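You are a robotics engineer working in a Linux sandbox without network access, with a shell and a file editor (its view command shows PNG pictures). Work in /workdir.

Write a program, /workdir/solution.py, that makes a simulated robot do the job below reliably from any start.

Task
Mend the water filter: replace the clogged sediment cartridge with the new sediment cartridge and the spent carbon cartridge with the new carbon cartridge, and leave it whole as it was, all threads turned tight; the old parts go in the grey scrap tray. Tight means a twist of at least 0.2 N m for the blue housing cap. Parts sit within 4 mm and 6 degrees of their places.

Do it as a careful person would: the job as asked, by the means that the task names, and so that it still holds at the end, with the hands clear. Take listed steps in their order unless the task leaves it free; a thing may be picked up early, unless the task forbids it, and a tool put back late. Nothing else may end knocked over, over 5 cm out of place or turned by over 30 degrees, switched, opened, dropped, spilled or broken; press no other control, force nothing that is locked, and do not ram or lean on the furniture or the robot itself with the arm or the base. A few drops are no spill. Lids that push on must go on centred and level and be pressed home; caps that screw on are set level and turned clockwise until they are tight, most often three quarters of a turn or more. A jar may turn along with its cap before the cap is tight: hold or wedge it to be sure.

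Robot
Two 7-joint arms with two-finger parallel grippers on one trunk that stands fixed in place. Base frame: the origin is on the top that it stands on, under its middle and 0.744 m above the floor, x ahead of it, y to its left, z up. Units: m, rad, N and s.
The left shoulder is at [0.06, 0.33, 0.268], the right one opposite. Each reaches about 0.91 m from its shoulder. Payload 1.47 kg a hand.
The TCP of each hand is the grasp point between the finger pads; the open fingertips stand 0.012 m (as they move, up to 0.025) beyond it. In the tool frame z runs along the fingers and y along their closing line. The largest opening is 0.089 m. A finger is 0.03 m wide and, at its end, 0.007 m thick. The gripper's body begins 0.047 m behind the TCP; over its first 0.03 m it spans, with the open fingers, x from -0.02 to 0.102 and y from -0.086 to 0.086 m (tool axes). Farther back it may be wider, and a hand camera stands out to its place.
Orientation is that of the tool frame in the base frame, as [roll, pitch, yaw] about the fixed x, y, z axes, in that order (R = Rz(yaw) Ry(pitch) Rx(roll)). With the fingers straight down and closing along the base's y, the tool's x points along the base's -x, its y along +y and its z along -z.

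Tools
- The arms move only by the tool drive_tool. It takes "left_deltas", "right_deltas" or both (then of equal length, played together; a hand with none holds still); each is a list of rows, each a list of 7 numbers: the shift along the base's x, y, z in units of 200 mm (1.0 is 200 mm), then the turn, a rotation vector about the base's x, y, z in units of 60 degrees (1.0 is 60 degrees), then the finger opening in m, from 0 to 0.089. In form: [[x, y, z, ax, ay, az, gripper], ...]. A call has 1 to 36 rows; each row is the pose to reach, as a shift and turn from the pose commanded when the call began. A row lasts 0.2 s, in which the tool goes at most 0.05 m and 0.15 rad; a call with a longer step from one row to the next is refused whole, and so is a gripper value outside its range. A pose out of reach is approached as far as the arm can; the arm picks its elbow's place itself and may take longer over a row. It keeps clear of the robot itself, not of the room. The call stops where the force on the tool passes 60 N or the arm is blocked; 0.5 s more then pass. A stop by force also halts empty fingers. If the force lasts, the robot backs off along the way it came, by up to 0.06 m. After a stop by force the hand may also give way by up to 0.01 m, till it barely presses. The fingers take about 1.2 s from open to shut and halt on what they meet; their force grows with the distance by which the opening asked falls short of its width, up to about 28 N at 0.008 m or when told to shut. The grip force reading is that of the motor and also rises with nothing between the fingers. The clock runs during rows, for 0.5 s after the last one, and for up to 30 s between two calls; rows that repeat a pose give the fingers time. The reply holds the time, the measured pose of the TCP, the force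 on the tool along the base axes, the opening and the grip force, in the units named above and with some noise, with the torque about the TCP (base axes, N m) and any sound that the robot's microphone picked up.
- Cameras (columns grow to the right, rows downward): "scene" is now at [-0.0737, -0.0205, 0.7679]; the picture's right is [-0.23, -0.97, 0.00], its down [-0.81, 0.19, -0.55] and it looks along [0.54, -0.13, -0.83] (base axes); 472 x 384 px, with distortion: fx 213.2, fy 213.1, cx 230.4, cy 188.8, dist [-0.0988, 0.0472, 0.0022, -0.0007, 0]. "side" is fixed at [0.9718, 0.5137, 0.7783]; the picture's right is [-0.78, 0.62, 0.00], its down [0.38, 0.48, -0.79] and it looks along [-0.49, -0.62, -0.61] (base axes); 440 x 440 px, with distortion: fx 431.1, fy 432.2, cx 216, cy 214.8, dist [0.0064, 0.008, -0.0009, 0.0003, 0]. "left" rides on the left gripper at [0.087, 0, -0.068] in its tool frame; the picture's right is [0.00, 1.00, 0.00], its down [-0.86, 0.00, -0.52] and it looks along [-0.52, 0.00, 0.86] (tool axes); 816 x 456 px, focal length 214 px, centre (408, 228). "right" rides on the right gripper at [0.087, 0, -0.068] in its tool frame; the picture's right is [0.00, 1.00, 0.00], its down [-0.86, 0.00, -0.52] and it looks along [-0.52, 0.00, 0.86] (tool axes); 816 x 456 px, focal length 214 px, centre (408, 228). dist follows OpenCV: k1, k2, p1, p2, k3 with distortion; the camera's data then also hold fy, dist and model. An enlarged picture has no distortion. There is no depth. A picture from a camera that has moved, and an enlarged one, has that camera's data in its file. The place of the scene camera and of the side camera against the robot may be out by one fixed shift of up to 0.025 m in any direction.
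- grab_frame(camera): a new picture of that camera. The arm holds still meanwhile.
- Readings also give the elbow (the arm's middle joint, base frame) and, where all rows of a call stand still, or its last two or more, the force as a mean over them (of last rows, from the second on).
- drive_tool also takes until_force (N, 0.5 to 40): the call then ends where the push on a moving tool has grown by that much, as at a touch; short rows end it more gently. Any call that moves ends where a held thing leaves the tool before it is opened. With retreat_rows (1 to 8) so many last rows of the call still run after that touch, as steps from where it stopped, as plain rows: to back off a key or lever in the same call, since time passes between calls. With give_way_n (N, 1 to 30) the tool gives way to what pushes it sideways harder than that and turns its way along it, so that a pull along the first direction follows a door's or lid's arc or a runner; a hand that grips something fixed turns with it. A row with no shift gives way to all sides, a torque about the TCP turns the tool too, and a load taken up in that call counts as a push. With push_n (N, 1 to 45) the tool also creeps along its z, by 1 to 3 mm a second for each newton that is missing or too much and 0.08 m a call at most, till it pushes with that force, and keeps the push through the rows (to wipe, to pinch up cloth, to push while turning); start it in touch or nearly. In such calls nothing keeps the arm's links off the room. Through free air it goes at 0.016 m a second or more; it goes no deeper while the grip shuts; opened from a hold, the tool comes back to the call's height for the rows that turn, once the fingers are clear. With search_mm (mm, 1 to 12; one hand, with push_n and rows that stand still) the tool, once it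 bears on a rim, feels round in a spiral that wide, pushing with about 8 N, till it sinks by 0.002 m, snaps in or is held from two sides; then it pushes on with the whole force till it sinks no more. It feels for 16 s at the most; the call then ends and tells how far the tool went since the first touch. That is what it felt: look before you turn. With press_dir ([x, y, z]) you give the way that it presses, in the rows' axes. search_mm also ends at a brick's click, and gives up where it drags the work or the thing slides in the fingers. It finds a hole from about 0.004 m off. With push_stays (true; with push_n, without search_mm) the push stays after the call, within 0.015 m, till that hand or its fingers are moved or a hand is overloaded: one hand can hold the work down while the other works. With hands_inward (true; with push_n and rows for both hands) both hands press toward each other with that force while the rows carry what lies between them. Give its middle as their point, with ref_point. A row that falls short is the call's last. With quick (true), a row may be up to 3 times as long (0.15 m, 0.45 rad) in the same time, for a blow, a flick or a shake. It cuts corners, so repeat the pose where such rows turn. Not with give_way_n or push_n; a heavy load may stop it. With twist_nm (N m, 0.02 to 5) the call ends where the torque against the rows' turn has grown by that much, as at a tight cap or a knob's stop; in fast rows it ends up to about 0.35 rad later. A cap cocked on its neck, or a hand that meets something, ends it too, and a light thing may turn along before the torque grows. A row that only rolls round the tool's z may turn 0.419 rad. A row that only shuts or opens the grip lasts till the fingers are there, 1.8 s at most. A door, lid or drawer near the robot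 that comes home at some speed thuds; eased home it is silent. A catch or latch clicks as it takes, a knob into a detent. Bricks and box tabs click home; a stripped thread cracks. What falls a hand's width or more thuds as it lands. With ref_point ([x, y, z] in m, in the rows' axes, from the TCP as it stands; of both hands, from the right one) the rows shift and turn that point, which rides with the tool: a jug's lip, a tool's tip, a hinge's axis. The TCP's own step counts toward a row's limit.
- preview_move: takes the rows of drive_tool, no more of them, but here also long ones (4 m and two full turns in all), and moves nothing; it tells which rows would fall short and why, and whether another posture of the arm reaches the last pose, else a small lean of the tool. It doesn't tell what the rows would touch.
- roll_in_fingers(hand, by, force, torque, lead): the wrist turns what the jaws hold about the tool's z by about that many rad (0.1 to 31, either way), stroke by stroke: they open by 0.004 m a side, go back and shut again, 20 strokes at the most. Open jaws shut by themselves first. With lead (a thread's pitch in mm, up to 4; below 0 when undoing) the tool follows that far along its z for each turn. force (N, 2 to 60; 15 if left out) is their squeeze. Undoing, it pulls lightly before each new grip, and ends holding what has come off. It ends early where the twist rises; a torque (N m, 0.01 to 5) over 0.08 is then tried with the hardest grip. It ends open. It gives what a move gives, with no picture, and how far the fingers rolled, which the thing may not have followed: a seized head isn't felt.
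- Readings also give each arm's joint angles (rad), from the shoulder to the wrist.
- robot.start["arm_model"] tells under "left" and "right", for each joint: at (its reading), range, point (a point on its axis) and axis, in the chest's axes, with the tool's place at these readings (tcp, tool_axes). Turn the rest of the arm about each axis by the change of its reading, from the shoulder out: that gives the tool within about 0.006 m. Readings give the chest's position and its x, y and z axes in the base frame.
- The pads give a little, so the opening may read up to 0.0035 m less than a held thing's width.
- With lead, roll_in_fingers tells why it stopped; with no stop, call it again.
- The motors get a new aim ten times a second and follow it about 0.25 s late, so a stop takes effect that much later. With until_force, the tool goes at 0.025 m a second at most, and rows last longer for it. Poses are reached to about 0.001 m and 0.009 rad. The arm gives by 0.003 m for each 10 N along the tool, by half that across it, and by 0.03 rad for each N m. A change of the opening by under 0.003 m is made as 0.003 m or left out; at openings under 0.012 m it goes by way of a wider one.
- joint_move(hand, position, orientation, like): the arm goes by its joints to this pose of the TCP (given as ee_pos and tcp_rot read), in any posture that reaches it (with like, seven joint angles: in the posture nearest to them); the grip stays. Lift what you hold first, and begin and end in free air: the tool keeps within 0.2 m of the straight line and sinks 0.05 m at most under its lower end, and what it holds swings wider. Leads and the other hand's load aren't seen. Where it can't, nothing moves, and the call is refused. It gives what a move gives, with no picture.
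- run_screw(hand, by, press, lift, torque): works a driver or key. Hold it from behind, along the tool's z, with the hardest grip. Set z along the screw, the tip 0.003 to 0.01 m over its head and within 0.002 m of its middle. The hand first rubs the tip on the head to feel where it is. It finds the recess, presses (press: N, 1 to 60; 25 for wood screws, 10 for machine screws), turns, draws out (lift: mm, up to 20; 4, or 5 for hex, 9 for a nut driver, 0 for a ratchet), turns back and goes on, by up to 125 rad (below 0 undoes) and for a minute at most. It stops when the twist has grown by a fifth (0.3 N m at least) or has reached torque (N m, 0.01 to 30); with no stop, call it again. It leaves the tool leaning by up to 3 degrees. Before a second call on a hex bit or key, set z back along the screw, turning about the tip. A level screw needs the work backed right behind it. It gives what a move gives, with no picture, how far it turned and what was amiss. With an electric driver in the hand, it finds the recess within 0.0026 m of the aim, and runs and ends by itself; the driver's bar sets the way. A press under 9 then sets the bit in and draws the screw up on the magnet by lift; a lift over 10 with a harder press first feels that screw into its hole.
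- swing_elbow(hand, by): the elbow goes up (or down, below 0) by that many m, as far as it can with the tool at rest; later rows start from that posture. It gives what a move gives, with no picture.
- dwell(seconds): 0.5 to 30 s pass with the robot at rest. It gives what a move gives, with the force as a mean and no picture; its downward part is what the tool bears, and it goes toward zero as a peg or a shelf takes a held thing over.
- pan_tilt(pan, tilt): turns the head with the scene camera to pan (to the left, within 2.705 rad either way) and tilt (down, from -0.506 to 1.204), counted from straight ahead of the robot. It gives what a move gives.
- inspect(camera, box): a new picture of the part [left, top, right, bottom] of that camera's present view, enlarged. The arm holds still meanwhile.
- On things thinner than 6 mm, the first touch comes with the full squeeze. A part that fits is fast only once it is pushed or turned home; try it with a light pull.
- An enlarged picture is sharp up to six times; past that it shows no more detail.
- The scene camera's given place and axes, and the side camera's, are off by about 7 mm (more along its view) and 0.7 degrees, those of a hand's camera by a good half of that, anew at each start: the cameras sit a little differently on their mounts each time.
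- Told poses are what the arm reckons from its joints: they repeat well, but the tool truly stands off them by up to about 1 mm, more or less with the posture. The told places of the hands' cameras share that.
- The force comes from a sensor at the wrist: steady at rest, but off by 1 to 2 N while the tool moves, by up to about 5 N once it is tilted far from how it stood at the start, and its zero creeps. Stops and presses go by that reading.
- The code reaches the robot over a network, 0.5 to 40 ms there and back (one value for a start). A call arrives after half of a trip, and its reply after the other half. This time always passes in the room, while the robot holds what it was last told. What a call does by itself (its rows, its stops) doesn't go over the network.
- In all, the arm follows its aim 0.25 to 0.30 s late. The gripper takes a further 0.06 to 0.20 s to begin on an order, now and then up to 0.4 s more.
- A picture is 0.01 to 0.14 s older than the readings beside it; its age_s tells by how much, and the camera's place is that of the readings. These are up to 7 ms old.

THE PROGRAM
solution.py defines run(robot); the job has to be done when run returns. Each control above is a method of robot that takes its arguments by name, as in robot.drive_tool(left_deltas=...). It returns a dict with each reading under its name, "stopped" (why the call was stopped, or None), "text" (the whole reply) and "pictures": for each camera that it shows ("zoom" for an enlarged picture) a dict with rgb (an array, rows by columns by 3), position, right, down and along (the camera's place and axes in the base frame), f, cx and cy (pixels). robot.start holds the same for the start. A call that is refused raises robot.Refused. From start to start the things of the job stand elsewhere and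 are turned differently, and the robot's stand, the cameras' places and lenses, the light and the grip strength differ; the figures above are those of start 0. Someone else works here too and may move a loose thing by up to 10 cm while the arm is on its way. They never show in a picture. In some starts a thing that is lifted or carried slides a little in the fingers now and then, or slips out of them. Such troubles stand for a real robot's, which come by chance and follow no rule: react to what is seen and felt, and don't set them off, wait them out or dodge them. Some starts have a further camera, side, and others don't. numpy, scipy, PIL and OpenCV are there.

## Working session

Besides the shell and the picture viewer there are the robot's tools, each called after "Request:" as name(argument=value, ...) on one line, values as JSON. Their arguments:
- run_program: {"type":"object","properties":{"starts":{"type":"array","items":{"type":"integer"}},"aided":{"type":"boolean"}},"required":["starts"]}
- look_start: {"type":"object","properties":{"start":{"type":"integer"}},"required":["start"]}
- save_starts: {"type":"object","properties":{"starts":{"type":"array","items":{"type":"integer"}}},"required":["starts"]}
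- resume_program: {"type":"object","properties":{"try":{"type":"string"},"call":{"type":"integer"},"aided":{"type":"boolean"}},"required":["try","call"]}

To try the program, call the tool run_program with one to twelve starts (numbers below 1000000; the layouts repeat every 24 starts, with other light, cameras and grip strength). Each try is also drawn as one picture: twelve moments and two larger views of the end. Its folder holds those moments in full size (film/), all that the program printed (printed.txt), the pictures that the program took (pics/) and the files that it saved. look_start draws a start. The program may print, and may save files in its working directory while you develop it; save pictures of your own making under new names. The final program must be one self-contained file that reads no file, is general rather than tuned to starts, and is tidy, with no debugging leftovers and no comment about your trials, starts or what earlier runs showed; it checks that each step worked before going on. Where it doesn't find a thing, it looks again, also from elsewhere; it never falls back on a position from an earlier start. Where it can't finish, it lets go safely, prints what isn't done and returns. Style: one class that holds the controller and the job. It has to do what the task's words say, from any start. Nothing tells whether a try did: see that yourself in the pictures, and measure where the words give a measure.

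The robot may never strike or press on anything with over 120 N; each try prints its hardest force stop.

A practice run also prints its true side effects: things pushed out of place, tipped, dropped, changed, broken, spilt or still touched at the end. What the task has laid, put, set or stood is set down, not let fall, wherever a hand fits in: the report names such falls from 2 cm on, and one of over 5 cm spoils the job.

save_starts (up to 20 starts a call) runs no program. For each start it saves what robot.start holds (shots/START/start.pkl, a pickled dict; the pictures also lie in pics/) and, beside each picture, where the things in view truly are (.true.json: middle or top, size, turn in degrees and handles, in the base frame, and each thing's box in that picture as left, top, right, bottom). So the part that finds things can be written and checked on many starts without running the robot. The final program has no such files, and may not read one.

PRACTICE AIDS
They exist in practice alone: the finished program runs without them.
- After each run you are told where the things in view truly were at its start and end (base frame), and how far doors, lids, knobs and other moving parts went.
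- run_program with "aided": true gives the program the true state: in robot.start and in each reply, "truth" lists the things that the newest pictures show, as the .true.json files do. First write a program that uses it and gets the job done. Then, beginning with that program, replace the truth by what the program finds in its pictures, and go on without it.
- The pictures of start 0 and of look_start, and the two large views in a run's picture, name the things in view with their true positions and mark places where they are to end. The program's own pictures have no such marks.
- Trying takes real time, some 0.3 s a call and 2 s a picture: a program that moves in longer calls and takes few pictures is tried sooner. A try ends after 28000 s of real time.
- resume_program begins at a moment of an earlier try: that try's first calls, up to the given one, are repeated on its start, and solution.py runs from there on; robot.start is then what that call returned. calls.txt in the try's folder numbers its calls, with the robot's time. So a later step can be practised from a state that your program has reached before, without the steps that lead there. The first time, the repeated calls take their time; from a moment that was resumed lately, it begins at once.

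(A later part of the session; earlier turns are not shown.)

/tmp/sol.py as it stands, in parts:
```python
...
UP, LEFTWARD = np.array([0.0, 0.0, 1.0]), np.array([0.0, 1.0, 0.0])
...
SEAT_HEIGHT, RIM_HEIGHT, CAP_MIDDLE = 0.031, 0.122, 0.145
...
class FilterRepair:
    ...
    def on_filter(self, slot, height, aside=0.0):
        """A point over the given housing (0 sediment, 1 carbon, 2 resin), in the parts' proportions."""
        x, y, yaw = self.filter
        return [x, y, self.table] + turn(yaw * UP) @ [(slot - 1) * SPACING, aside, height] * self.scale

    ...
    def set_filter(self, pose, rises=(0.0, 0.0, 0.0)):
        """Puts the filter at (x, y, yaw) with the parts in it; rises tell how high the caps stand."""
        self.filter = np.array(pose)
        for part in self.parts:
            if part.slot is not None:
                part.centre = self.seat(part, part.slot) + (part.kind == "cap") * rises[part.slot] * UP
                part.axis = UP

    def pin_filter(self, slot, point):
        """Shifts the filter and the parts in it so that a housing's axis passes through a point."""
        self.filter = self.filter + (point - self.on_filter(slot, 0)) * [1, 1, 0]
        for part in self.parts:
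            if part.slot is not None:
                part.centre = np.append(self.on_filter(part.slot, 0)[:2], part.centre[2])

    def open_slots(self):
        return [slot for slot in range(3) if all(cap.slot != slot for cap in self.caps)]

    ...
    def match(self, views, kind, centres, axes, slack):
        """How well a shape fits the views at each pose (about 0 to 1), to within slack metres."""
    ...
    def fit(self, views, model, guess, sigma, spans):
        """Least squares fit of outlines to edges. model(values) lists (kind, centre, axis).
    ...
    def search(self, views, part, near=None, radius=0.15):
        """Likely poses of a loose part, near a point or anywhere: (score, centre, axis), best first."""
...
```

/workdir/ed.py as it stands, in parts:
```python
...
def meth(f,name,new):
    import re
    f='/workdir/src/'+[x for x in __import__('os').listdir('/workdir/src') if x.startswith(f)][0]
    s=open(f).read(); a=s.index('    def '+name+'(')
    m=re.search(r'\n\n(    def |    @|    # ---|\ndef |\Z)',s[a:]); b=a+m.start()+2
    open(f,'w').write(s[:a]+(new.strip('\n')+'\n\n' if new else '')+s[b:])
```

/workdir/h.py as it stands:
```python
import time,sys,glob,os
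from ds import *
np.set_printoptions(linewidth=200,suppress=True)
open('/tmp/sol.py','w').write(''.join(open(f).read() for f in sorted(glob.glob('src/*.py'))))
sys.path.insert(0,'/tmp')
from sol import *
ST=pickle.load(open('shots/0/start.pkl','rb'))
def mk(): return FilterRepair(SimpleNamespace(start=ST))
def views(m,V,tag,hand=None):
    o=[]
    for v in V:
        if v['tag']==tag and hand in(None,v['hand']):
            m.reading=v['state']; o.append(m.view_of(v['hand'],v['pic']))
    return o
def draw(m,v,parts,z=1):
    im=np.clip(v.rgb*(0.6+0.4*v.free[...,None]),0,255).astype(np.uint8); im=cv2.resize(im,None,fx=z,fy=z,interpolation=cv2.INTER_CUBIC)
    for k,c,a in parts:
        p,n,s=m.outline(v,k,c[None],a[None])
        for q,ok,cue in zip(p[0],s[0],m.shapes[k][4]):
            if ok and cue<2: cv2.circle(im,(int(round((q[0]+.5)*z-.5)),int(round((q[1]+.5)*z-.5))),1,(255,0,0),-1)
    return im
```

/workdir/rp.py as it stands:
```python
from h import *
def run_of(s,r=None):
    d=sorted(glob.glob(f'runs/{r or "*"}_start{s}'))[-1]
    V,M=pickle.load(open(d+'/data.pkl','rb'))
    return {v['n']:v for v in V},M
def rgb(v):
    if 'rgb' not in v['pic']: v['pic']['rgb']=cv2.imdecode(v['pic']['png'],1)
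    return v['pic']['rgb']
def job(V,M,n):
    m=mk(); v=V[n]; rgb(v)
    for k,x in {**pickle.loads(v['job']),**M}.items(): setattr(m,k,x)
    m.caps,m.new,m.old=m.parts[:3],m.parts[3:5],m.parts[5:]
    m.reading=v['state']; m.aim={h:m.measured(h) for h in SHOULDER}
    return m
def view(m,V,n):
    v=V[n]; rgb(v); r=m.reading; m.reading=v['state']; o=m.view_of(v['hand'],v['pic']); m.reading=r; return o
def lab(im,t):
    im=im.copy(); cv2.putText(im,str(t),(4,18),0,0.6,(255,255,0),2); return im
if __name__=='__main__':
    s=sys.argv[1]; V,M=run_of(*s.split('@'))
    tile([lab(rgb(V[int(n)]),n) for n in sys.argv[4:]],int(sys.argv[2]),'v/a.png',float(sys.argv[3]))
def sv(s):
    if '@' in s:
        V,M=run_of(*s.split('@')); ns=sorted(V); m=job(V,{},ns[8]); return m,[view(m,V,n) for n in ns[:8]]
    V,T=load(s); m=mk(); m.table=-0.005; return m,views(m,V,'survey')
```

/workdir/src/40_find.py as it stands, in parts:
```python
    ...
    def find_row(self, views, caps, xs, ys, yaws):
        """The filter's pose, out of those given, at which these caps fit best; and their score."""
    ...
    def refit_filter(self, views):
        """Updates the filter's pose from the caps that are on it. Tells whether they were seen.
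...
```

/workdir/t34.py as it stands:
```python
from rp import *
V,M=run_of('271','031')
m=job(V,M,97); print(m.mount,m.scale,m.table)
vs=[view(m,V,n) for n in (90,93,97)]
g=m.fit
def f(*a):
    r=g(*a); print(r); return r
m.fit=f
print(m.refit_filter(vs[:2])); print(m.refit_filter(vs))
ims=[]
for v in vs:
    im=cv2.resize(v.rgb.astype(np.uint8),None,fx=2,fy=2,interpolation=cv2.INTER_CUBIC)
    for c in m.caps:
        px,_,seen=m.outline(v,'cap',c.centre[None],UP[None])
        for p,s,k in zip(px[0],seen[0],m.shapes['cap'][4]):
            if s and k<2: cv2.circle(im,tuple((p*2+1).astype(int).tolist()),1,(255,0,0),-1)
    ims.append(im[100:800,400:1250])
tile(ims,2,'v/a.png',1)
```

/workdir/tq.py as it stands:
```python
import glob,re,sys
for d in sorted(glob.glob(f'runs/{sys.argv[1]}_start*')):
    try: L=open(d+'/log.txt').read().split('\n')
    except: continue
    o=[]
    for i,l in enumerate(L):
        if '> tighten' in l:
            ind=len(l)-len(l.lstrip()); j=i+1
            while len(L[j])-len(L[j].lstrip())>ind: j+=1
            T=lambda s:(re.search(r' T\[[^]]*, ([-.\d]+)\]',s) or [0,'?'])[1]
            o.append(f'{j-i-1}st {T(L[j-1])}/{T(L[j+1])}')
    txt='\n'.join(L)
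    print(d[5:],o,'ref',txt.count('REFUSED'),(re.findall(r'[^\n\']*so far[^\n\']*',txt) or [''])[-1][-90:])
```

```bash
cd /workdir && cat > t36.py <<'E'
from rp import *
import re
from multiprocessing import Pool
def one(d):
    r,s=re.match(r'runs/(\d+)_start(\d+)',d).groups()
    V,M=run_of(s,r)
    L=open(d+'/log.txt').read().split('\n')
    calls=[];pics=[];last=-1;lastn=None
    for k,l in enumerate(L):
        if re.search(r'#(\d+) pic',l): pics.append(int(re.search(r'#(\d+) pic',l)[1]))
        if '= refit_filter' in l:
            calls.append(pics[-3:] if len(pics)==last+1 else pics[-2:]); last=len(pics)
    res={k:[] for k in 'ABCD'}; st={}
    for ns in calls:
        m=job(V,M,ns[-1]); vs=[view(m,V,n) for n in ns]
        T=[t for n in ns[-1:] for t in (V[n]['truth'] or []) if t['name'].startswith('blue')]
        caps=[c for c in m.caps if c.slot is not None]; h=m.hand; f0=m.filter.copy()
        for k in 'ABCD':
            st.setdefault(k,({a:b.copy() for a,b in m.mount.items()},m.table,m.scale))
        for k in 'ABCD':
            m.mount,m.table,m.scale=st[k]
            def model(v):
                m.filter=v[:3]
                if len(v)>6: m.mount[h]=v[6:12]
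                if len(v)>12: m.table,m.scale=v[12],float(v[13])
                return [("cap", m.on_filter(c.slot, CAP_MIDDLE + v[3 + c.slot]), UP) for c in caps]
            sig=np.array([0.01, 0.01, 0.1, 0.002, 0.002, 0.001]); g=np.append(f0,np.zeros(3))
            if k=='C' or (k in 'BD' and len(vs)==3):
                g=np.append(g,m.mount[h]); sig=np.concatenate([sig,[0.002]*3,[0.005]*3])
                if k=='D' and len(caps)==3: g=np.append(g,[m.table,m.scale]); sig=np.append(sig,[0.003,0.01]); sig[5]=0.0001
            v,q=m.fit(vs,model,g,sig,(0.012,0.006,0.003,0.002)); P=model(v)
            st[k]=(m.mount,m.table,m.scale)
            p=P[0][1]
            if T:
                t=min(T,key=lambda t:np.linalg.norm(t['centre']-p)); e=(p-t['centre'])*1000
                if np.abs(e).max()<20: res[k].append((q,np.hypot(*e[:2]),e[2],(m.on_filter(2,CAP_MIDDLE)[2]-min(t['centre'][2] for t in T if t['centre'][2]>0.12))*1000))
    return f'{r}_{s:4s}'+' | '.join(f'{k} q{min(x[0] for x in v):.2f} xy{np.mean([x[1] for x in v]):.1f}/{max(x[1] for x in v):.1f} z{max(abs(x[2]) for x in v):.1f} Z{v[-1][3]:.1f}' for k,v in res.items())
ds=[d for r in ('025','027','028','031') for d in sorted(glob.glob(f'runs/{r}_start*'))]
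with Pool(2) as p:
    for o in p.imap(one,ds): print(o,flush=True)
E
OMP_NUM_THREADS=1 OPENBLAS_NUM_THREADS=1 timeout 570 python3 t36.py
```

```text
025_105 A q0.45 xy1.5/2.7 z3.2 Z-1.2 | B q0.50 xy1.5/3.0 z2.4 Z-1.2 | C q0.67 xy1.5/2.2 z1.7 Z-1.2 | D q0.27 xy2.5/7.5 z5.2 Z4.2
025_106 A q0.53 xy0.8/1.3 z2.3 Z-0.6 | B q0.61 xy0.9/1.4 z1.8 Z-0.6 | C q0.65 xy0.8/1.3 z2.1 Z-0.6 | D q0.61 xy1.2/1.8 z1.3 Z1.7
025_111 A q0.50 xy1.3/2.1 z5.2 Z-4.9 | B q0.62 xy1.2/2.0 z5.7 Z-4.9 | C q0.70 xy1.2/2.1 z5.7 Z-4.9 | D q0.62 xy1.4/2.3 z6.8 Z-3.5
025_135 A q0.68 xy0.5/0.8 z1.8 Z-1.6 | B q0.72 xy0.8/1.2 z1.8 Z-1.6 | C q0.73 xy0.8/1.2 z2.0 Z-1.6 | D q0.72 xy0.9/1.3 z1.9 Z-1.0
025_159 A q0.59 xy1.0/1.5 z3.0 Z-2.8 | B q0.72 xy0.7/1.2 z3.2 Z-2.8 | C q0.74 xy0.7/1.3 z3.2 Z-2.8 | D q0.71 xy0.9/1.2 z3.0 Z-1.2
025_63  A q0.58 xy0.8/1.2 z2.2 Z-2.2 | B q0.65 xy0.7/1.3 z2.8 Z-2.2 | C q0.66 xy0.8/1.3 z3.0 Z-2.2 | D q0.66 xy0.8/1.4 z3.1 Z-1.2
025_96  A q0.65 xy0.6/1.5 z3.5 Z-2.4 | B q0.67 xy0.5/1.3 z3.3 Z-2.4 | C q0.68 xy0.5/1.4 z3.1 Z-2.4 | D q0.68 xy0.7/1.6 z3.3 Z-1.8
027_216 A q0.61 xy0.4/1.0 z2.5 Z2.3 | B q0.68 xy0.6/1.0 z2.5 Z2.3 | C q0.69 xy0.7/1.0 z2.5 Z2.3 | D q0.69 xy0.6/1.0 z2.9 Z1.4
027_218 A q0.55 xy2.1/2.9 z4.7 Z-3.9 | B q0.61 xy1.2/2.3 z4.2 Z-3.9 | C q0.72 xy1.2/2.2 z4.4 Z-3.9 | D q0.61 xy1.2/2.3 z4.3 Z-2.0
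027_219 A q0.37 xy1.8/3.1 z1.4 Z-1.9 | B q0.53 xy0.7/1.5 z2.1 Z-1.9 | C q0.64 xy1.2/2.0 z3.4 Z-1.9 | D q0.53 xy1.9/3.0 z1.7 Z2.1
027_220 A q0.65 xy0.9/1.1 z0.8 Z-0.2 | B q0.69 xy0.5/0.9 z0.8 Z-0.2 | C q0.67 xy0.4/0.9 z1.2 Z-0.2 | D q0.68 xy1.1/1.7 z2.3 Z2.1
027_221 A q0.63 xy0.6/0.9 z1.0 Z0.8 | B q0.63 xy0.3/0.6 z0.8 Z0.8 | C q0.63 xy0.4/0.6 z0.7 Z0.8 | D q0.61 xy0.4/0.8 z0.8 Z0.9
027_222 A q0.59 xy0.7/1.1 z1.5 Z2.0 | B q0.67 xy0.9/1.2 z2.2 Z2.0 | C q0.68 xy1.0/1.3 z2.2 Z2.0 | D q0.67 xy1.2/1.9 z1.3 Z0.6
027_223 A q0.47 xy1.9/2.9 z2.6 Z-1.3 | B q0.59 xy1.2/2.3 z1.6 Z-1.3 | C q0.72 xy1.3/1.9 z1.9 Z-1.3 | D q0.59 xy0.8/2.3 z0.9 Z0.1
028_224 A q0.58 xy1.1/1.6 z3.4 Z4.1 | B q0.70 xy1.1/1.6 z3.2 Z4.1 | C q0.71 xy1.0/1.6 z4.3 Z4.1 | D q0.68 xy2.2/3.5 z2.0 Z-0.6
028_225 A q0.74 xy0.6/1.2 z1.8 Z-0.7 | B q0.76 xy0.7/1.2 z1.7 Z-0.7 | C q0.76 xy0.7/1.3 z1.7 Z-0.7 | D q0.73 xy0.7/1.1 z1.9 Z0.2
028_226 A q0.44 xy1.3/2.5 z2.0 Z-1.0 | B q0.44 xy0.8/2.5 z2.1 Z-1.0 | C q0.73 xy0.6/0.9 z2.2 Z-1.0 | D q0.43 xy1.0/2.5 z1.0 Z0.7
028_227 A q0.53 xy1.0/1.8 z1.7 Z-0.1 | B q0.53 xy1.0/2.1 z1.7 Z-0.1 | C q0.56 xy1.1/3.3 z1.0 Z-0.1 | D q0.49 xy2.2/5.1 z2.4 Z-0.4
028_228 A q0.47 xy1.5/2.4 z3.0 Z-1.0 | B q0.65 xy1.0/2.2 z2.7 Z-1.0 | C q0.69 xy0.8/2.3 z1.7 Z-1.0 | D q0.65 xy1.4/2.1 z3.2 Z1.3
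028_229 A q0.53 xy1.4/1.8 z1.4 Z1.9 | B q0.41 xy1.5/2.0 z3.6 Z1.9 | C q0.68 xy1.6/2.3 z1.8 Z1.9 | D q0.40 xy2.0/3.6 z2.9 Z1.7
028_230 A q0.44 xy0.8/2.3 z3.0 Z1.5 | B q0.54 xy1.1/2.1 z2.9 Z1.5 | C q0.64 xy1.0/2.2 z1.8 Z1.5 | D q0.54 xy1.2/3.2 z3.7 Z2.5
028_231 A q0.71 xy0.7/0.9 z2.2 Z1.3 | B q0.75 xy0.6/0.9 z1.7 Z1.3 | C q0.74 xy0.6/0.9 z1.8 Z1.3 | D q0.74 xy0.4/0.9 z1.7 Z0.2
031_264 A q0.55 xy0.4/0.8 z1.5 Z-0.0 | B q0.55 xy0.5/1.5 z1.6 Z-0.0 | C q0.69 xy0.5/1.1 z0.8 Z-0.0 | D q0.55 xy1.0/2.1 z2.7 Z-1.2
031_265 A q0.68 xy0.8/1.3 z1.4 Z0.0 | B q0.72 xy0.3/0.8 z0.8 Z0.0 | C q0.71 xy0.6/1.4 z0.9 Z0.0 | D q0.70 xy1.2/2.0 z2.7 Z-2.9
031_266 A q0.62 xy1.6/3.0 z1.2 Z-0.1 | B q0.65 xy0.6/2.3 z0.9 Z-0.1 | C q0.72 xy0.5/1.0 z0.6 Z-0.1 | D q0.54 xy1.0/2.3 z3.5 Z-0.1
031_267 A q0.68 xy1.0/1.2 z2.7 Z1.8 | B q0.75 xy0.7/1.0 z2.1 Z1.8 | C q0.74 xy0.6/0.8 z2.0 Z1.8 | D q0.72 xy1.5/2.5 z2.3 Z-0.1
031_268 A q0.63 xy1.3/1.9 z2.0 Z0.1 | B q0.69 xy0.8/1.7 z1.8 Z0.1 | C q0.69 xy0.7/1.1 z0.6 Z0.1 | D q0.69 xy0.9/1.7 z1.8 Z-0.5
031_269 A q0.60 xy0.5/1.0 z1.4 Z1.2 | B q0.69 xy0.6/1.2 z1.3 Z1.2 | C q0.69 xy0.7/1.2 z1.3 Z1.2 | D q0.70 xy0.6/1.2 z1.2 Z0.8
031_270 A q0.56 xy0.8/1.4 z2.7 Z-3.3 | B q0.66 xy0.7/1.0 z3.8 Z-3.3 | C q0.74 xy0.6/0.8 z4.1 Z-3.3 | D q0.66 xy0.7/1.0 z1.8 Z-1.0
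031_271 A q0.38 xy3.4/4.8 z2.1 Z-1.0 | B q0.46 xy1.7/3.4 z1.5 Z-1.0 | C q0.67 xy2.0/3.1 z1.5 Z-1.0 | D q0.46 xy1.7/3.9 z3.8 Z3.8
```

```bash
cd /workdir && python3 - <<'E'
s=open('t36.py').read()
s=s.replace("if k=='C' or (k in 'BD' and len(vs)==3):","if 1:").replace("[0.002]*3,[0.005]*3","[SG[k][0]]*3,[SG[k][1]]*3").replace("if k=='D' and len(caps)==3","if 0").replace("'ABCD'","'ABC'")
s=s.replace("def one(d):","SG=dict(A=(0.001,0.003),B=(0.0005,0.0015),C=(0.00025,0.0007))\ndef one(d):")
open('t37.py','w').write(s)
E
OMP_NUM_THREADS=1 OPENBLAS_NUM_THREADS=1 timeout 570 python3 t37.py | sed 's/ Z[-0-9.]*//g' | tee /tmp/o.txt; python3 - <<'E'
import re,numpy as np
a=np.array([[float(x) for x in re.findall(r'(?:q|xy|/|z)([\d.]+)',l)] for l in open('/tmp/o.txt')])
print(a.mean(0).round(2),a.max(0),a.min(0))
E
```

```text
025_105 A q0.68 xy1.5/1.9 z1.6 | B q0.64 xy1.3/1.7 z1.8 | C q0.59 xy1.3/1.7 z2.1
025_106 A q0.66 xy0.8/1.2 z1.7 | B q0.66 xy0.8/1.2 z1.3 | C q0.68 xy0.8/1.2 z0.9
025_111 A q0.66 xy1.3/2.0 z5.7 | B q0.56 xy1.4/2.0 z5.7 | C q0.55 xy1.4/2.0 z5.8
025_135 A q0.72 xy0.7/0.9 z2.0 | B q0.70 xy0.6/0.9 z2.0 | C q0.69 xy0.6/0.9 z2.0
025_159 A q0.74 xy0.8/1.3 z3.0 | B q0.73 xy0.8/1.3 z2.9 | C q0.66 xy0.9/1.4 z2.8
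025_63  A q0.65 xy0.8/1.3 z2.9 | B q0.67 xy0.8/1.4 z2.9 | C q0.66 xy0.9/1.5 z2.9
025_96  A q0.68 xy0.5/1.5 z3.1 | B q0.69 xy0.5/1.5 z2.9 | C q0.66 xy0.5/1.5 z3.0
027_216 A q0.67 xy0.6/0.8 z2.5 | B q0.63 xy0.5/0.9 z2.6 | C q0.62 xy0.4/0.9 z2.7
027_218 A q0.72 xy1.0/1.8 z4.3 | B q0.71 xy0.9/1.4 z4.3 | C q0.67 xy0.9/1.4 z4.4
027_219 A q0.66 xy1.1/1.7 z3.3 | B q0.64 xy1.0/1.5 z2.9 | C q0.60 xy0.9/1.3 z2.8
027_220 A q0.66 xy0.3/0.8 z0.9 | B q0.68 xy0.3/0.7 z0.7 | C q0.67 xy0.3/0.5 z0.5
027_221 A q0.63 xy0.4/0.6 z0.7 | B q0.63 xy0.4/0.7 z0.7 | C q0.62 xy0.5/0.8 z0.9
027_222 A q0.69 xy1.0/1.3 z2.0 | B q0.69 xy0.9/1.3 z2.0 | C q0.62 xy0.9/1.3 z1.7
027_223 A q0.72 xy1.2/1.9 z1.8 | B q0.71 xy1.1/1.7 z1.9 | C q0.67 xy1.0/1.6 z2.0
028_224 A q0.70 xy1.0/1.6 z4.0 | B q0.70 xy1.1/1.5 z3.3 | C q0.67 xy1.0/1.6 z3.1
028_225 A q0.77 xy0.6/1.1 z1.5 | B q0.76 xy0.5/1.0 z1.5 | C q0.75 xy0.5/0.8 z1.5
028_226 A q0.73 xy0.6/0.9 z1.9 | B q0.73 xy0.6/0.9 z1.7 | C q0.68 xy0.5/0.9 z1.0
028_227 A q0.60 xy0.9/2.2 z1.0 | B q0.57 xy0.8/1.5 z1.3 | C q0.56 xy0.7/1.2 z1.6
028_228 A q0.70 xy0.9/2.1 z2.1 | B q0.68 xy0.8/1.8 z2.4 | C q0.69 xy0.7/1.5 z2.6
028_229 A q0.69 xy1.6/2.3 z1.7 | B q0.69 xy1.6/2.3 z1.7 | C q0.68 xy1.6/2.2 z1.8
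028_230 A q0.64 xy1.0/2.1 z1.7 | B q0.63 xy1.0/1.9 z2.0 | C q0.61 xy1.1/2.1 z2.3
028_231 A q0.75 xy0.6/0.9 z1.7 | B q0.75 xy0.6/0.9 z1.6 | C q0.74 xy0.6/0.9 z1.6
031_264 A q0.68 xy0.5/1.1 z0.9 | B q0.68 xy0.5/1.1 z0.8 | C q0.67 xy0.5/1.1 z0.7
031_265 A q0.71 xy0.5/1.3 z0.9 | B q0.74 xy0.4/1.2 z0.5 | C q0.72 xy0.4/1.0 z0.9
031_266 A q0.72 xy0.4/0.9 z0.7 | B q0.72 xy0.4/0.9 z0.8 | C q0.71 xy0.5/1.4 z0.7
031_267 A q0.75 xy0.6/0.8 z2.1 | B q0.75 xy0.6/0.9 z2.4 | C q0.74 xy0.6/0.8 z2.5
031_268 A q0.70 xy0.7/1.1 z0.6 | B q0.69 xy0.7/1.0 z1.3 | C q0.69 xy0.9/1.1 z1.6
031_269 A q0.68 xy0.6/1.2 z1.3 | B q0.69 xy0.6/1.2 z1.3 | C q0.68 xy0.6/1.3 z1.5
031_270 A q0.76 xy0.6/0.8 z4.1 | B q0.75 xy0.6/0.8 z3.4 | C q0.71 xy0.6/0.8 z2.3
031_271 A q0.67 xy1.9/2.9 z1.3 | B q0.67 xy1.8/2.7 z1.2 | C q0.58 xy1.6/2.6 z1.2
[0.69 0.83 1.41 2.1  0.68 0.8  1.33 2.06 0.66 0.79 1.31 2.05] [0.77 1.9  2.9  5.7  0.76 1.8  2.7  5.7  0.75 1.6  2.6  5.8 ] [0.6  0.3  0.6  0.6  0.56 0.3  0.7  0.5  0.55 0.3  0.5  0.5 ]
```

```bash
cd /workdir && cp -r src src_b6 && cat ed.py && python3 - <<'E'
from ed import *
meth('40','refit_filter','''    def refit_filter(self, views):
        """Updates the filter's pose, and the camera's mount, from the caps on it. Tells whether they were seen.

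        An open housing's place is better known from its own cap, unless the filter has moved since.
        """
        caps = [cap for cap in self.caps if cap.slot is not None]
        known = [(slot, self.on_filter(slot, 0)) for slot in self.open_slots()]
        (x, y, yaw), near = self.filter, np.arange(-0.24, 0.24, 0.008)
        before = np.concatenate([self.filter, np.zeros(3), self.mount[self.hand]])
        found, _ = self.find_row(views, caps, x + near, y + near, yaw + np.arange(-0.7, 0.71, 0.05))

        def model(values):
            self.filter, self.mount[self.hand] = values[:3], values[6:]
            return [("cap", self.on_filter(cap.slot, CAP_MIDDLE + values[3 + cap.slot]), UP) for cap in caps]

        sigma = np.array([0.01, 0.01, 0.1, 0.002, 0.002, 0.001] + [0.0007] * 3 + [0.002] * 3)
        fits = [self.fit(views, model, before, sigma, (0.006, 0.003, 0.002)),
                self.fit(views, model, np.append(found, before[3:]), sigma, (0.012, 0.006, 0.003, 0.002))]
        values, quality = max(fits, key=lambda result: result[1])
        if quality < 0.42:
            model(before)
            return False
        model(values)
        self.set_filter(values[:3], values[3:6])
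        for slot, point in known:
            if np.linalg.norm(self.on_filter(slot, 0) - point) < 0.005:
                self.pin_filter(slot, point)
        return True
''')
E
tail -35 src/40_find.py | head -8; tail -3 src/40_find.py | cat -A | cut -c1-60; python3 t34.py; ./mk.sh
```

```text
def sub(f,*pairs):
    f='/workdir/src/'+[x for x in __import__('os').listdir('/workdir/src') if x.startswith(f)][0]
    s=open(f).read()
    for a,b in zip(pairs[::2],pairs[1::2]):
        assert s.count(a)==1,(s.count(a),a)
        s=s.replace(a,b)
    open(f,'w').write(s)
def meth(f,name,new):
    import re
    f='/workdir/src/'+[x for x in __import__('os').listdir('/workdir/src') if x.startswith(f)][0]
    s=open(f).read(); a=s.index('    def '+name+'(')
    m=re.search(r'\n\n(    def |    @|    # ---|\ndef |\Z)',s[a:]); b=a+m.start()+2
    open(f,'w').write(s[:a]+(new.strip('\n')+'\n\n' if new else '')+s[b:])
            values, _ = self.fit(views, model, np.append(values[:3], [0, 0]), sigma, (0.003, 0.002))
        _, part.centre, part.axis = model(values)[0]
        if part.kind != "cap" and part.axis[2] < 0:
            part.axis = -part.axis
        return self.match(views[-1:], part.kind, part.centre[None], part.axis, 0.004)[0]

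    def refit_filter(self, views):
        """Updates the filter's pose, and the camera's mount, from the caps on it. Tells whether they were seen.
                self.pin_filter(slot, point)$
        return True$
$
{'left': array([-0.00438187,  0.00124855, -0.00187534,  0.00241862,  0.01081573, -0.00373076]), 'right': array([-0.00498357,  0.0034877 ,  0.00035399, -0.00203305,  0.01343386,  0.00380681])} 1.0046295518628878 -0.004653479670955199
(array([ 0.60912492,  0.00131043,  8.0243876 ,  0.00081844,  0.00246615,  0.00096275, -0.00206773,  0.00242839,  0.00004671, -0.00009854,  0.01698972,  0.00337761]), np.float64(0.7012167240374655))
(array([ 0.60910603,  0.00129973,  8.02407818,  0.00081731,  0.00250116,  0.00100941, -0.00210583,  0.00241129,  0.00006859, -0.00014581,  0.01695311,  0.00337953]), np.float64(0.6987694541176597))
True
(array([ 0.60965443,  0.00188032,  8.02511668,  0.00083263,  0.00236337,  0.00097721, -0.0010662 ,  0.00234286,  0.00008821, -0.00013667,  0.01574185,  0.00334447]), np.float64(0.7146123589409722))
(array([ 0.60963455,  0.00185154,  8.02509653,  0.00081894,  0.00238829,  0.0010726 , -0.00109192,  0.00234721,  0.00008698, -0.00013473,  0.01574357,  0.00328094]), np.float64(0.7194441068540061))
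True
1731 final.py
```

Request:
run_program(starts=[271,272,273,274,275,276,277,278], aided=true)

```text
start 271: the program ran to its end; ended at 645 s after 394 calls; force stops 0; side effects: none; picture: runs/032_start271/film.png
truly, at the start (base frame, m): three stage water filter middle [0.598, 0.004, 0.058], turned 100.0 degrees; new sediment cartridge middle [0.378, -0.468, 0.018], turned -10.0 degrees; new carbon cartridge middle [0.509, -0.489, 0.018], turned 172.0 degrees; resin cartridge middle [0.595, 0.084, 0.088], turned 100.0 degrees; blue housing cap middle [0.624, -0.083, 0.142], turned 100.0 degrees; blue housing cap middle [0.61, 0.0, 0.143], turned -135.0 degrees; blue housing cap middle [0.595, 0.084, 0.142], turned 100.0 degrees; clogged sediment cartridge middle [0.624, -0.083, 0.088], turned 100.0 degrees; spent carbon cartridge middle [0.61, 0.0, 0.088], turned 100.0 degrees; filter scrap top [0.579, 0.29, 0.001], turned 91.0 degrees; water filter leaflet middle [0.175, 0.048, 0.129], turned 80.0 degrees; cartridge board middle [0.479, -0.32, 0.002], turned 85.0 degrees; grey scrap tray middle [0.579, 0.29, 0.015], turned 91.0 degrees
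truly, at the end (base frame, m): three stage water filter middle [0.597, 0.004, 0.058], turned 99.0 degrees; new sediment cartridge middle [0.623, -0.083, 0.088], turned 40.0 degrees; new carbon cartridge middle [0.61, 0.0, 0.088], turned 18.0 degrees; resin cartridge middle [0.596, 0.084, 0.088], turned 99.0 degrees; blue housing cap middle [0.623, -0.083, 0.142], turned 109.0 degrees; blue housing cap middle [0.61, 0.0, 0.142], turned -70.0 degrees; blue housing cap middle [0.596, 0.084, 0.142], turned 99.0 degrees; clogged sediment cartridge middle [0.533, 0.282, 0.061], turned 100.0 degrees; spent carbon cartridge middle [0.618, 0.286, 0.061], turned 175.0 degrees; filter scrap top [0.579, 0.29, 0.001], turned 91.0 degrees
The filter is mended. |  sim 645.4 wall 809

start 272: the program ran to its end; ended at 551 s after 322 calls; force stops 0; side effects: none; picture: runs/032_start272/film.png
truly, at the start (base frame, m): three stage water filter middle [0.538, -0.072, 0.058], turned 100.0 degrees; new sediment cartridge middle [0.452, -0.386, 0.067], turned -49.0 degrees; new carbon cartridge middle [0.571, -0.394, 0.067], turned -15.0 degrees; resin cartridge middle [0.536, 0.008, 0.088], turned 100.0 degrees; blue housing cap middle [0.566, -0.159, 0.144], turned -140.0 degrees; blue housing cap middle [0.551, -0.076, 0.144], turned -130.0 degrees; blue housing cap middle [0.536, 0.008, 0.142], turned 100.0 degrees; clogged sediment cartridge middle [0.566, -0.159, 0.088], turned 100.0 degrees; spent carbon cartridge middle [0.551, -0.076, 0.088], turned 100.0 degrees; filter scrap top [0.508, 0.22, 0.001], turned 77.0 degrees; water filter leaflet middle [0.16, 0.009, 0.129], turned 83.0 degrees; cartridge board middle [0.512, -0.336, 0.002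], turned 93.0 degrees; grey scrap tray middle [0.508, 0.22, 0.014], turned 77.0 degrees
truly, at the end (base frame, m): three stage water filter middle [0.538, -0.072, 0.058], turned 100.0 degrees; new sediment cartridge middle [0.566, -0.16, 0.088], turned -109.0 degrees; new carbon cartridge middle [0.55, -0.075, 0.088], turned 106.0 degrees; resin cartridge middle [0.536, 0.008, 0.088], turned 100.0 degrees; blue housing cap middle [0.566, -0.159, 0.142], turned -6.0 degrees; blue housing cap middle [0.551, -0.076, 0.142], turned 7.0 degrees; blue housing cap middle [0.536, 0.008, 0.142], turned 100.0 degrees; clogged sediment cartridge middle [0.464, 0.231, 0.061], turned 115.0 degrees; spent carbon cartridge middle [0.552, 0.211, 0.061], turned 55.0 degrees; filter scrap top [0.508, 0.22, 0.001], turned 77.0 degrees
The filter is mended. |  sim 550.7 wall 710

start 273: the program ran to its end; ended at 673 s after 373 calls; force stops 0; side effects: none; picture: runs/032_start273/film.png
truly, at the start (base frame, m): three stage water filter middle [0.606, 0.032, 0.052], turned 52.0 degrees; new sediment cartridge middle [0.586, -0.282, 0.06], turned 53.0 degrees; new carbon cartridge middle [0.495, -0.323, 0.051], turned 1.0 degrees; resin cartridge middle [0.663, 0.086, 0.081], turned 52.0 degrees; blue housing cap middle [0.56, -0.046, 0.135], turned 52.0 degrees; blue housing cap middle [0.612, 0.02, 0.135], turned 110.0 degrees; blue housing cap middle [0.663, 0.086, 0.135], turned 52.0 degrees; clogged sediment cartridge middle [0.56, -0.046, 0.081], turned 52.0 degrees; spent carbon cartridge middle [0.612, 0.02, 0.081], turned 52.0 degrees; filter scrap top [0.576, 0.342, -0.005], turned 90.0 degrees; water filter leaflet middle [0.226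, 0.092, 0.124], turned 83.0 degrees; grey scrap tray middle [0.576, 0.342, 0.009], turned 90.0 degrees; cartridge board middle [0.511, -0.233, -0.004], turned 74.0 degrees
truly, at the end (base frame, m): three stage water filter middle [0.606, 0.031, 0.052], turned 52.0 degrees; new sediment cartridge middle [0.561, -0.046, 0.081], turned -35.0 degrees; new carbon cartridge middle [0.611, 0.02, 0.081], turned 47.0 degrees; resin cartridge middle [0.663, 0.086, 0.081], turned 52.0 degrees; blue housing cap middle [0.56, -0.046, 0.135], turned 112.0 degrees; blue housing cap middle [0.612, 0.02, 0.135], turned 146.0 degrees; blue housing cap middle [0.663, 0.086, 0.135], turned 52.0 degrees; clogged sediment cartridge middle [0.612, 0.287, 0.055], turned 157.0 degrees; spent carbon cartridge middle [0.531, 0.339, 0.055], turned 11.0 degrees; filter scrap top [0.576, 0.342, -0.005], turned 90.0 degrees
The filter is mended. |  sim 672.6 wall 852

start 274: the program ran to its end; ended at 1048 s after 607 calls; force stops 0; side effects: none; picture: runs/032_start274/film.png
truly, at the start (base frame, m): three stage water filter middle [0.612, -0.057, 0.063], turned 112.0 degrees; new sediment cartridge middle [0.433, -0.393, 0.062], turned -124.0 degrees; new carbon cartridge middle [0.652, -0.236, 0.04], turned 180.0 degrees; resin cartridge middle [0.593, 0.023, 0.093], turned 112.0 degrees; blue housing cap middle [0.659, -0.139, 0.151], turned -130.0 degrees; blue housing cap middle [0.626, -0.058, 0.15], turned 168.0 degrees; blue housing cap middle [0.593, 0.023, 0.149], turned 112.0 degrees; clogged sediment cartridge middle [0.659, -0.139, 0.093], turned 112.0 degrees; spent carbon cartridge middle [0.626, -0.058, 0.093], turned 112.0 degrees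; filter scrap top [0.496, 0.222, 0.003], turned 90.0 degrees; water filter leaflet middle [0.21, -0.068, 0.132], turned 92.0 degrees; cartridge board middle [0.571, -0.362, 0.004], turned 92.0 degrees; grey scrap tray middle [0.496, 0.222, 0.017], turned 90.0 degrees
truly, at the end (base frame, m): three stage water filter middle [0.613, -0.057, 0.063], turned 112.0 degrees; new sediment cartridge middle [0.659, -0.139, 0.093], turned -149.0 degrees; new carbon cartridge middle [0.627, -0.059, 0.093], turned 5.0 degrees; resin cartridge middle [0.593, 0.023, 0.093], turned 112.0 degrees; blue housing cap middle [0.659, -0.14, 0.149], turned 90.0 degrees; blue housing cap middle [0.626, -0.058, 0.149], turned 5.0 degrees; blue housing cap middle [0.593, 0.023, 0.149], turned 112.0 degrees; clogged sediment cartridge middle [0.448, 0.229, 0.066], turned 114.0 degrees; spent carbon cartridge middle [0.538, 0.224, 0.066], turned 52.0 degrees; filter scrap top [0.496, 0.225, 0.003], turned 89.0 degrees
Trouble: the fingers missed the sediment housing's cap. | Trouble: the sediment housing's cap slipped out of the fingers. | Trouble: the carbon housing's cap slipped out of the fingers. | Trouble: the carbon housing's cap slipped out of the fingers. | The filter is mended. |  sim 1047.5 wall 1230

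start 275: the program ran to its end; ended at 580 s after 339 calls; force stops 0; side effects: none; picture: runs/032_start275/film.png
truly, at the start (base frame, m): three stage water filter middle [0.6, 0.049, 0.061], turned 97.0 degrees; new sediment cartridge middle [0.552, -0.219, 0.07], turned 22.0 degrees; new carbon cartridge middle [0.501, -0.093, 0.06], turned -90.0 degrees; resin cartridge middle [0.603, 0.134, 0.093], turned 97.0 degrees; blue housing cap middle [0.623, -0.046, 0.152], turned -108.0 degrees; blue housing cap middle [0.613, 0.044, 0.151], turned 97.0 degrees; blue housing cap middle [0.603, 0.134, 0.151], turned 97.0 degrees; clogged sediment cartridge middle [0.623, -0.046, 0.093], turned 97.0 degrees; spent carbon cartridge middle [0.613, 0.044, 0.093], turned 97.0 degrees; filter scrap top [0.51, 0.321, 0.0], turned 107.0 degrees; water filter leaflet middle [0.179, -0.004, 0.129], turned 101.0 degrees; grey scrap tray middle [0.51, 0.321, 0.014], turned 107.0 degrees
truly, at the end (base frame, m): three stage water filter middle [0.6, 0.05, 0.061], turned 94.0 degrees; new sediment cartridge middle [0.619, -0.046, 0.093], turned -55.0 degrees; new carbon cartridge middle [0.612, 0.044, 0.093], turned -136.0 degrees; resin cartridge middle [0.606, 0.135, 0.093], turned 94.0 degrees; blue housing cap middle [0.618, -0.045, 0.151], turned 9.0 degrees; blue housing cap middle [0.612, 0.045, 0.151], turned 95.0 degrees; blue housing cap middle [0.606, 0.135, 0.151], turned 94.0 degrees; clogged sediment cartridge middle [0.469, 0.301, 0.064], turned 121.0 degrees; spent carbon cartridge middle [0.552, 0.332, 0.064], turned 170.0 degrees; filter scrap top [0.51, 0.321, 0.0], turned 107.0 degrees
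The filter is mended. |  sim 579.5 wall 725

start 276: the program ran to its end; ended at 695 s after 402 calls; force stops 0; side effects: none; picture: runs/032_start276/film.png
truly, at the start (base frame, m): three stage water filter middle [0.628, 0.024, 0.058], turned 77.0 degrees; new sediment cartridge middle [0.427, 0.055, 0.057], turned 99.0 degrees; new carbon cartridge middle [0.474, -0.449, 0.019], turned -5.0 degrees; resin cartridge middle [0.656, 0.098, 0.087], turned 77.0 degrees; blue housing cap middle [0.62, -0.066, 0.141], turned 77.0 degrees; blue housing cap middle [0.638, 0.016, 0.141], turned 77.0 degrees; blue housing cap middle [0.656, 0.098, 0.141], turned 77.0 degrees; clogged sediment cartridge middle [0.62, -0.066, 0.087], turned 77.0 degrees; spent carbon cartridge middle [0.638, 0.016, 0.087], turned 77.0 degrees; filter scrap top [0.576, 0.298, 0.001], turned 90.0 degrees; water filter leaflet middle [0.178, 0.049, 0.13], turned 84.0 degrees; cartridge board middle [0.502, -0.288, 0.002], turned 86.0 degrees
truly, at the end (base frame, m): three stage water filter middle [0.628, 0.024, 0.058], turned 77.0 degrees; new sediment cartridge middle [0.62, -0.065, 0.087], turned -20.0 degrees; new carbon cartridge middle [0.638, 0.018, 0.087], turned 101.0 degrees; resin cartridge middle [0.657, 0.098, 0.087], turned 77.0 degrees; blue housing cap middle [0.62, -0.066, 0.141], turned -68.0 degrees; blue housing cap middle [0.638, 0.016, 0.141], turned 77.0 degrees; blue housing cap middle [0.657, 0.098, 0.141], turned 77.0 degrees; clogged sediment cartridge middle [0.527, 0.287, 0.06], turned 109.0 degrees; spent carbon cartridge middle [0.618, 0.297, 0.06], turned 168.0 degrees; filter scrap top [0.576, 0.298, 0.001], turned 90.0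 degrees
Trouble: the sediment housing's cap slipped out of the fingers. | The filter is mended. |  sim 695.4 wall 874

start 277: the program ran to its end; ended at 625 s after 360 calls; force stops 0; side effects: none; picture: runs/032_start277/film.png
truly, at the start (base frame, m): three stage water filter middle [0.545, -0.039, 0.063], turned 99.0 degrees; new sediment cartridge middle [0.574, -0.298, 0.072], turned 87.0 degrees; new carbon cartridge middle [0.594, -0.511, 0.02], turned 6.0 degrees; resin cartridge middle [0.544, 0.048, 0.096], turned 99.0 degrees; blue housing cap middle [0.574, -0.135, 0.157], turned -93.0 degrees; blue housing cap middle [0.559, -0.044, 0.155], turned 99.0 degrees; blue housing cap middle [0.544, 0.048, 0.155], turned 99.0 degrees; clogged sediment cartridge middle [0.574, -0.135, 0.096], turned 99.0 degrees; spent carbon cartridge middle [0.559, -0.044, 0.096], turned 99.0 degrees; filter scrap top [0.508, 0.244, 0.0], turned 96.0 degrees; water filter leaflet middle [0.18, -0.021, 0.128], turned 92.0 degrees; grey scrap tray middle [0.508, 0.244, 0.012], turned 96.0 degrees; cartridge board middle [0.524, -0.349, 0.001], turned 94.0 degrees
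truly, at the end (base frame, m): three stage water filter middle [0.545, -0.039, 0.063], turned 99.0 degrees; new sediment cartridge middle [0.575, -0.135, 0.096], turned 43.0 degrees; new carbon cartridge middle [0.56, -0.044, 0.096], turned 170.0 degrees; resin cartridge middle [0.544, 0.048, 0.096], turned 99.0 degrees; blue housing cap middle [0.574, -0.135, 0.155], turned 161.0 degrees; blue housing cap middle [0.559, -0.044, 0.155], turned 9.0 degrees; blue housing cap middle [0.544, 0.048, 0.155], turned 99.0 degrees; clogged sediment cartridge middle [0.464, 0.236, 0.066], turned 114.0 degrees; spent carbon cartridge middle [0.552, 0.245, 0.066], turned 144.0 degrees; filter scrap top [0.508, 0.244, 0.0], turned 96.0 degrees
The filter is mended. |  sim 625.0 wall 781

start 278: the program ran to its end; ended at 619 s after 365 calls; force stops 0; side effects: none; picture: runs/032_start278/film.png
truly, at the start (base frame, m): three stage water filter middle [0.568, -0.012, 0.061], turned 106.0 degrees; new sediment cartridge middle [0.437, -0.388, 0.07], turned 139.0 degrees; new carbon cartridge middle [0.678, -0.219, 0.021], turned -75.0 degrees; resin cartridge middle [0.558, 0.068, 0.091], turned 106.0 degrees; blue housing cap middle [0.604, -0.097, 0.145], turned 145.0 degrees; blue housing cap middle [0.581, -0.014, 0.146], turned -110.0 degrees; blue housing cap middle [0.558, 0.068, 0.145], turned 106.0 degrees; clogged sediment cartridge middle [0.604, -0.097, 0.091], turned 106.0 degrees; spent carbon cartridge middle [0.581, -0.014, 0.091], turned 106.0 degrees; filter scrap top [0.512, 0.272, 0.003], turned 92.0 degrees; water filter leaflet middle [0.196, 0.021, 0.132], turned 92.0 degrees; cartridge board middle [0.519, -0.34,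 0.004], turned 104.0 degrees
truly, at the end (base frame, m): three stage water filter middle [0.568, -0.012, 0.061], turned 106.0 degrees; new sediment cartridge middle [0.604, -0.097, 0.091], turned 110.0 degrees; new carbon cartridge middle [0.581, -0.013, 0.091], turned -4.0 degrees; resin cartridge middle [0.558, 0.067, 0.091], turned 106.0 degrees; blue housing cap middle [0.604, -0.097, 0.145], turned 134.0 degrees; blue housing cap middle [0.581, -0.015, 0.145], turned -23.0 degrees; blue housing cap middle [0.558, 0.067, 0.145], turned 106.0 degrees; clogged sediment cartridge middle [0.464, 0.267, 0.064], turned 109.0 degrees; spent carbon cartridge middle [0.549, 0.269, 0.064], turned 180.0 degrees; filter scrap top [0.512, 0.272, 0.003], turned 92.0 degrees
The filter is mended. |  sim 619.3 wall 789
```

```bash
cd /workdir && python3 tq.py 032; grep -n -B9 -A1 "^Trouble" runs/032_start274/log.txt | sed -E 's/ q\[[^]]*\]//; s/ ez[0-9.]*//' | cut -c1-190; echo; grep -n -B9 -A1 "^Trouble" runs/032_start276/log.txt | sed -E 's/ q\[[^]]*\]//; s/ ez[0-9.]*//' | cut -c1-190
```

```text
032_start271 ['3st 0.59/0.0', '5st 0.49/-0.02'] ref 6 
032_start272 ['4st 0.59/-0.01', '4st 0.83/-0.02'] ref 0 
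032_start273 ['11st 0.48/-0.01', '4st 0.48/-0.03'] ref 0 
032_start274 ['4st 0.52/0.0', '3st 0.61/0.0'] ref 0 
032_start275 ['4st 0.52/-0.01', '4st 0.63/0.01'] ref 0 
032_start276 ['4st 0.52/0.0', '5st 0.52/0.0'] ref 0 
032_start277 ['4st 0.7/-0.01', '5st 0.53/0.01'] ref 0 
032_start278 ['10st 0.58/0.01', '7st 0.53/-0.01'] ref 0 
230-  > pick plan(right c0.02 hold([0.     0.     0.0424],[-0. -0. -1.]) open 0.066 [[ 0.4159 -0.0561  0.0765],z[-0. -0. -1.]]) [V,V]
231-   #174 . r t302.7 p[0.3807, -0.0394, 0.2191] F[-0.2, 0.2, 0.1] T[-0.02, -0.04, 0.0] w0.066 g0.0   
232-   #175 . rJ t305.6 p[0.4161, -0.0559, 0.1416] F[0.0, 0.3, -0.2] T[-0.04, 0.01, 0.01] w0.066 g0.2   
233-   #177 pic 
234-   = polish <sediment housing's cap [ 0.416  -0.0561  0.0341] [-0.  0.  1.]> -> 0.6244   (0.2s)
235-   #178 . r t306.6 p[0.4162, -0.0559, 0.1415] F[-0.3, 0.3, 0.0] T[-0.04, -0.04, 0.01] w0.066 g0.0   
236-   #179 . r t309.9 p[0.416, -0.0562, 0.0764] F[0.1, 0.4, 0.1] T[-0.07, 0.01, 0.01] w0.066 g0.0 {'until_force': 5}  
237-   #180 . r t312.1 p[0.4159, -0.0563, 0.0771] F[0.0, 0.5, 0.0] T[-0.07, 0.0, 0.01] w0.0 g22.6   
238-   !! pick: the fingers missed the sediment housing's cap
239:Trouble: the fingers missed the sediment housing's cap.
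240-> recover
--
271-   #202 . rJ t350.1 p[0.4248, 0.029, 0.141] F[-0.2, 0.3, 0.0] T[-0.05, -0.04, 0.0] w0.0657 g0.0   
272-   #204 pic 
273-   = polish <sediment housing's cap [0.4247 0.0292 0.0339] [0. 0. 1.]> -> 0.5739   (0.2s)
274-   #205 . r t351.1 p[0.425, 0.0288, 0.141] F[-0.2, 0.5, 0.1] T[-0.08, -0.02, 0.01] w0.0657 g0.1   
275-   #206 . r t354.2 p[0.4248, 0.0292, 0.076] F[-0.1, 0.3, -0.2] T[-0.04, -0.02, 0.01] w0.0657 g0.1 {'until_force': 5}  
276-   #207 . r t356.0 p[0.4247, 0.029, 0.0762] F[-0.4, 0.2, 0.3] T[-0.06, -0.07, 0.01] w0.0432 g26.8   
277-   #208 . r t357.2 p[0.4246, 0.0294, 0.0916] F[-0.1, 0.3, -0.9] T[-0.04, 0.0, 0.01] w0.0432 g26.9 {'until_force': 7}  
278-   #209 . r t358.3 p[0.4245, 0.0291, 0.1264] F[0.1, 0.4, -0.2] T[-0.05, 0.0, 0.01] w0.0252 g1.4  STOP stopped in row 3 (right hand): the held thing left the tool; the commanded pose is n
279-   !! pick: the sediment housing's cap slipped out of the fingers
280:Trouble: the sediment housing's cap slipped out of the fingers.
281-> recover
--
589-   #446 . rJ t776.0 p[0.416, -0.0547, 0.1413] F[-0.3, 0.2, -0.2] T[-0.02, -0.03, 0.0] w0.0657 g0.1   
590-   #448 pic 
591-   = polish <carbon housing's cap [ 0.4162 -0.055   0.0336] [ 0. -0.  1.]> -> 0.4369   (0.2s)
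592-   #449 . r t777.0 p[0.4163, -0.0551, 0.1416] F[-0.3, 0.0, -0.2] T[0.0, -0.03, 0.01] w0.0657 g0.0   
593-   #450 . r t780.4 p[0.4161, -0.055, 0.0757] F[-0.2, 0.3, 0.0] T[-0.04, -0.03, 0.01] w0.0657 g0.0 {'until_force': 5}  
594-   #451 . r t782.1 p[0.4158, -0.0551, 0.0757] F[-0.3, 0.3, -0.5] T[-0.05, -0.02, 0.01] w0.0435 g27.6   
595-   #452 . r t783.3 p[0.4159, -0.0552, 0.0905] F[-0.3, 0.1, -1.5] T[-0.02, -0.04, 0.0] w0.0435 g26.8 {'until_force': 7}  
596-   #453 . r t784.7 p[0.4153, -0.055, 0.1259] F[-0.3, 0.1, -0.3] T[-0.02, -0.04, 0.0] w0.0207 g1.2  STOP stopped in row 3 (right hand): the held thing left the tool; the commanded pose is
597-   !! pick: the carbon housing's cap slipped out of the fingers
598:Trouble: the carbon housing's cap slipped out of the fingers.
599-> recover
--
627-   #474 pic 
628-   = polish <carbon housing's cap [ 0.3984 -0.0395  0.0344] [-0.  0.  1.]> -> 0.6934   (0.1s)
629-   #475 . r t818.0 p[0.3986, -0.0392, 0.142] F[-0.3, 0.1, -0.2] T[-0.02, -0.04, 0.01] w0.0657 g0.1   
630-   #476 . r t821.2 p[0.3983, -0.0393, 0.0765] F[-0.3, 0.2, -0.3] T[-0.04, -0.04, 0.01] w0.0657 g0.0 {'until_force': 5}  
631-   #477 . r t822.9 p[0.3982, -0.0393, 0.0765] F[-0.1, 0.2, -0.3] T[0.0, -0.06, 0.0] w0.0432 g26.7   
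632-   #478 . r t824.1 p[0.3985, -0.0389, 0.0916] F[-0.5, 0.3, -1.6] T[-0.04, -0.07, 0.01] w0.0432 g27.2 {'until_force': 7}  
633-   #479 . r t825.3 p[0.3979, -0.0395, 0.1269] F[0.1, 0.4, -1.4] T[-0.06, 0.01, 0.0] w0.0432 g26.5   
634-  #480 . rJ t826.7 p[0.4136, -0.0278, 0.22] F[-0.2, 0.4, -0.5] T[-0.05, -0.02, -0.01] w0.0087 g1.2  STOP stopped (right hand): the held thing left the tool; the commanded pose is now the
635-  !! carry_to: the carbon housing's cap slipped out of the fingers
636:Trouble: the carbon housing's cap slipped out of the fingers.
637-> recover

109-  #82 . r t158.0 p[0.6197, -0.0651, 0.1877] F[-0.1, 0.3, 0.1] T[-0.01, -0.03, 0.02] w0.0414 g27.7   
110-  #83 . r t164.8 p[0.6196, -0.0651, 0.1902] F[0.3, -0.2, -0.8] T[-0.07, -0.05, 0.01] w0.0414 g27.5 {'twist_nm': 0.45}  
111-   #84 . r t166.3 p[0.6198, -0.0649, 0.1944] F[-0.2, 0.1, -0.9] T[-0.01, -0.03, 0.02] w0.0414 g27.4 {'until_force': 4}  
112-  = comes_away -> True   (0.0s)
113-  #85 . r t167.7 p[0.6194, -0.0642, 0.2103] F[-0.2, 0.0, -0.9] T[0.0, -0.03, 0.01] w0.0414 g27.6 {'until_force': 7}  
114-  #86 . r t168.9 p[0.619, -0.0647, 0.254] F[-0.3, 0.2, -1.0] T[-0.02, -0.03, 0.01] w0.0414 g27.3   
115- > set_down [goal[ 0.476 -0.032  0.029],goal[ 0.368 -0.044  0.029],goal[0.512 0.076 0.029]..8]
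116-   #87 . rJ t170.3 p[0.6185, -0.0648, 0.2887] F[-0.2, 0.2, -0.1] T[-0.03, -0.02, 0.01] w0.0008 g1.2  STOP stopped (right hand): the held thing left the tool; the commanded pose is now th
117-   !! carry_to: the sediment housing's cap slipped out of the fingers
118:Trouble: the sediment housing's cap slipped out of the fingers.
119-> recover
```

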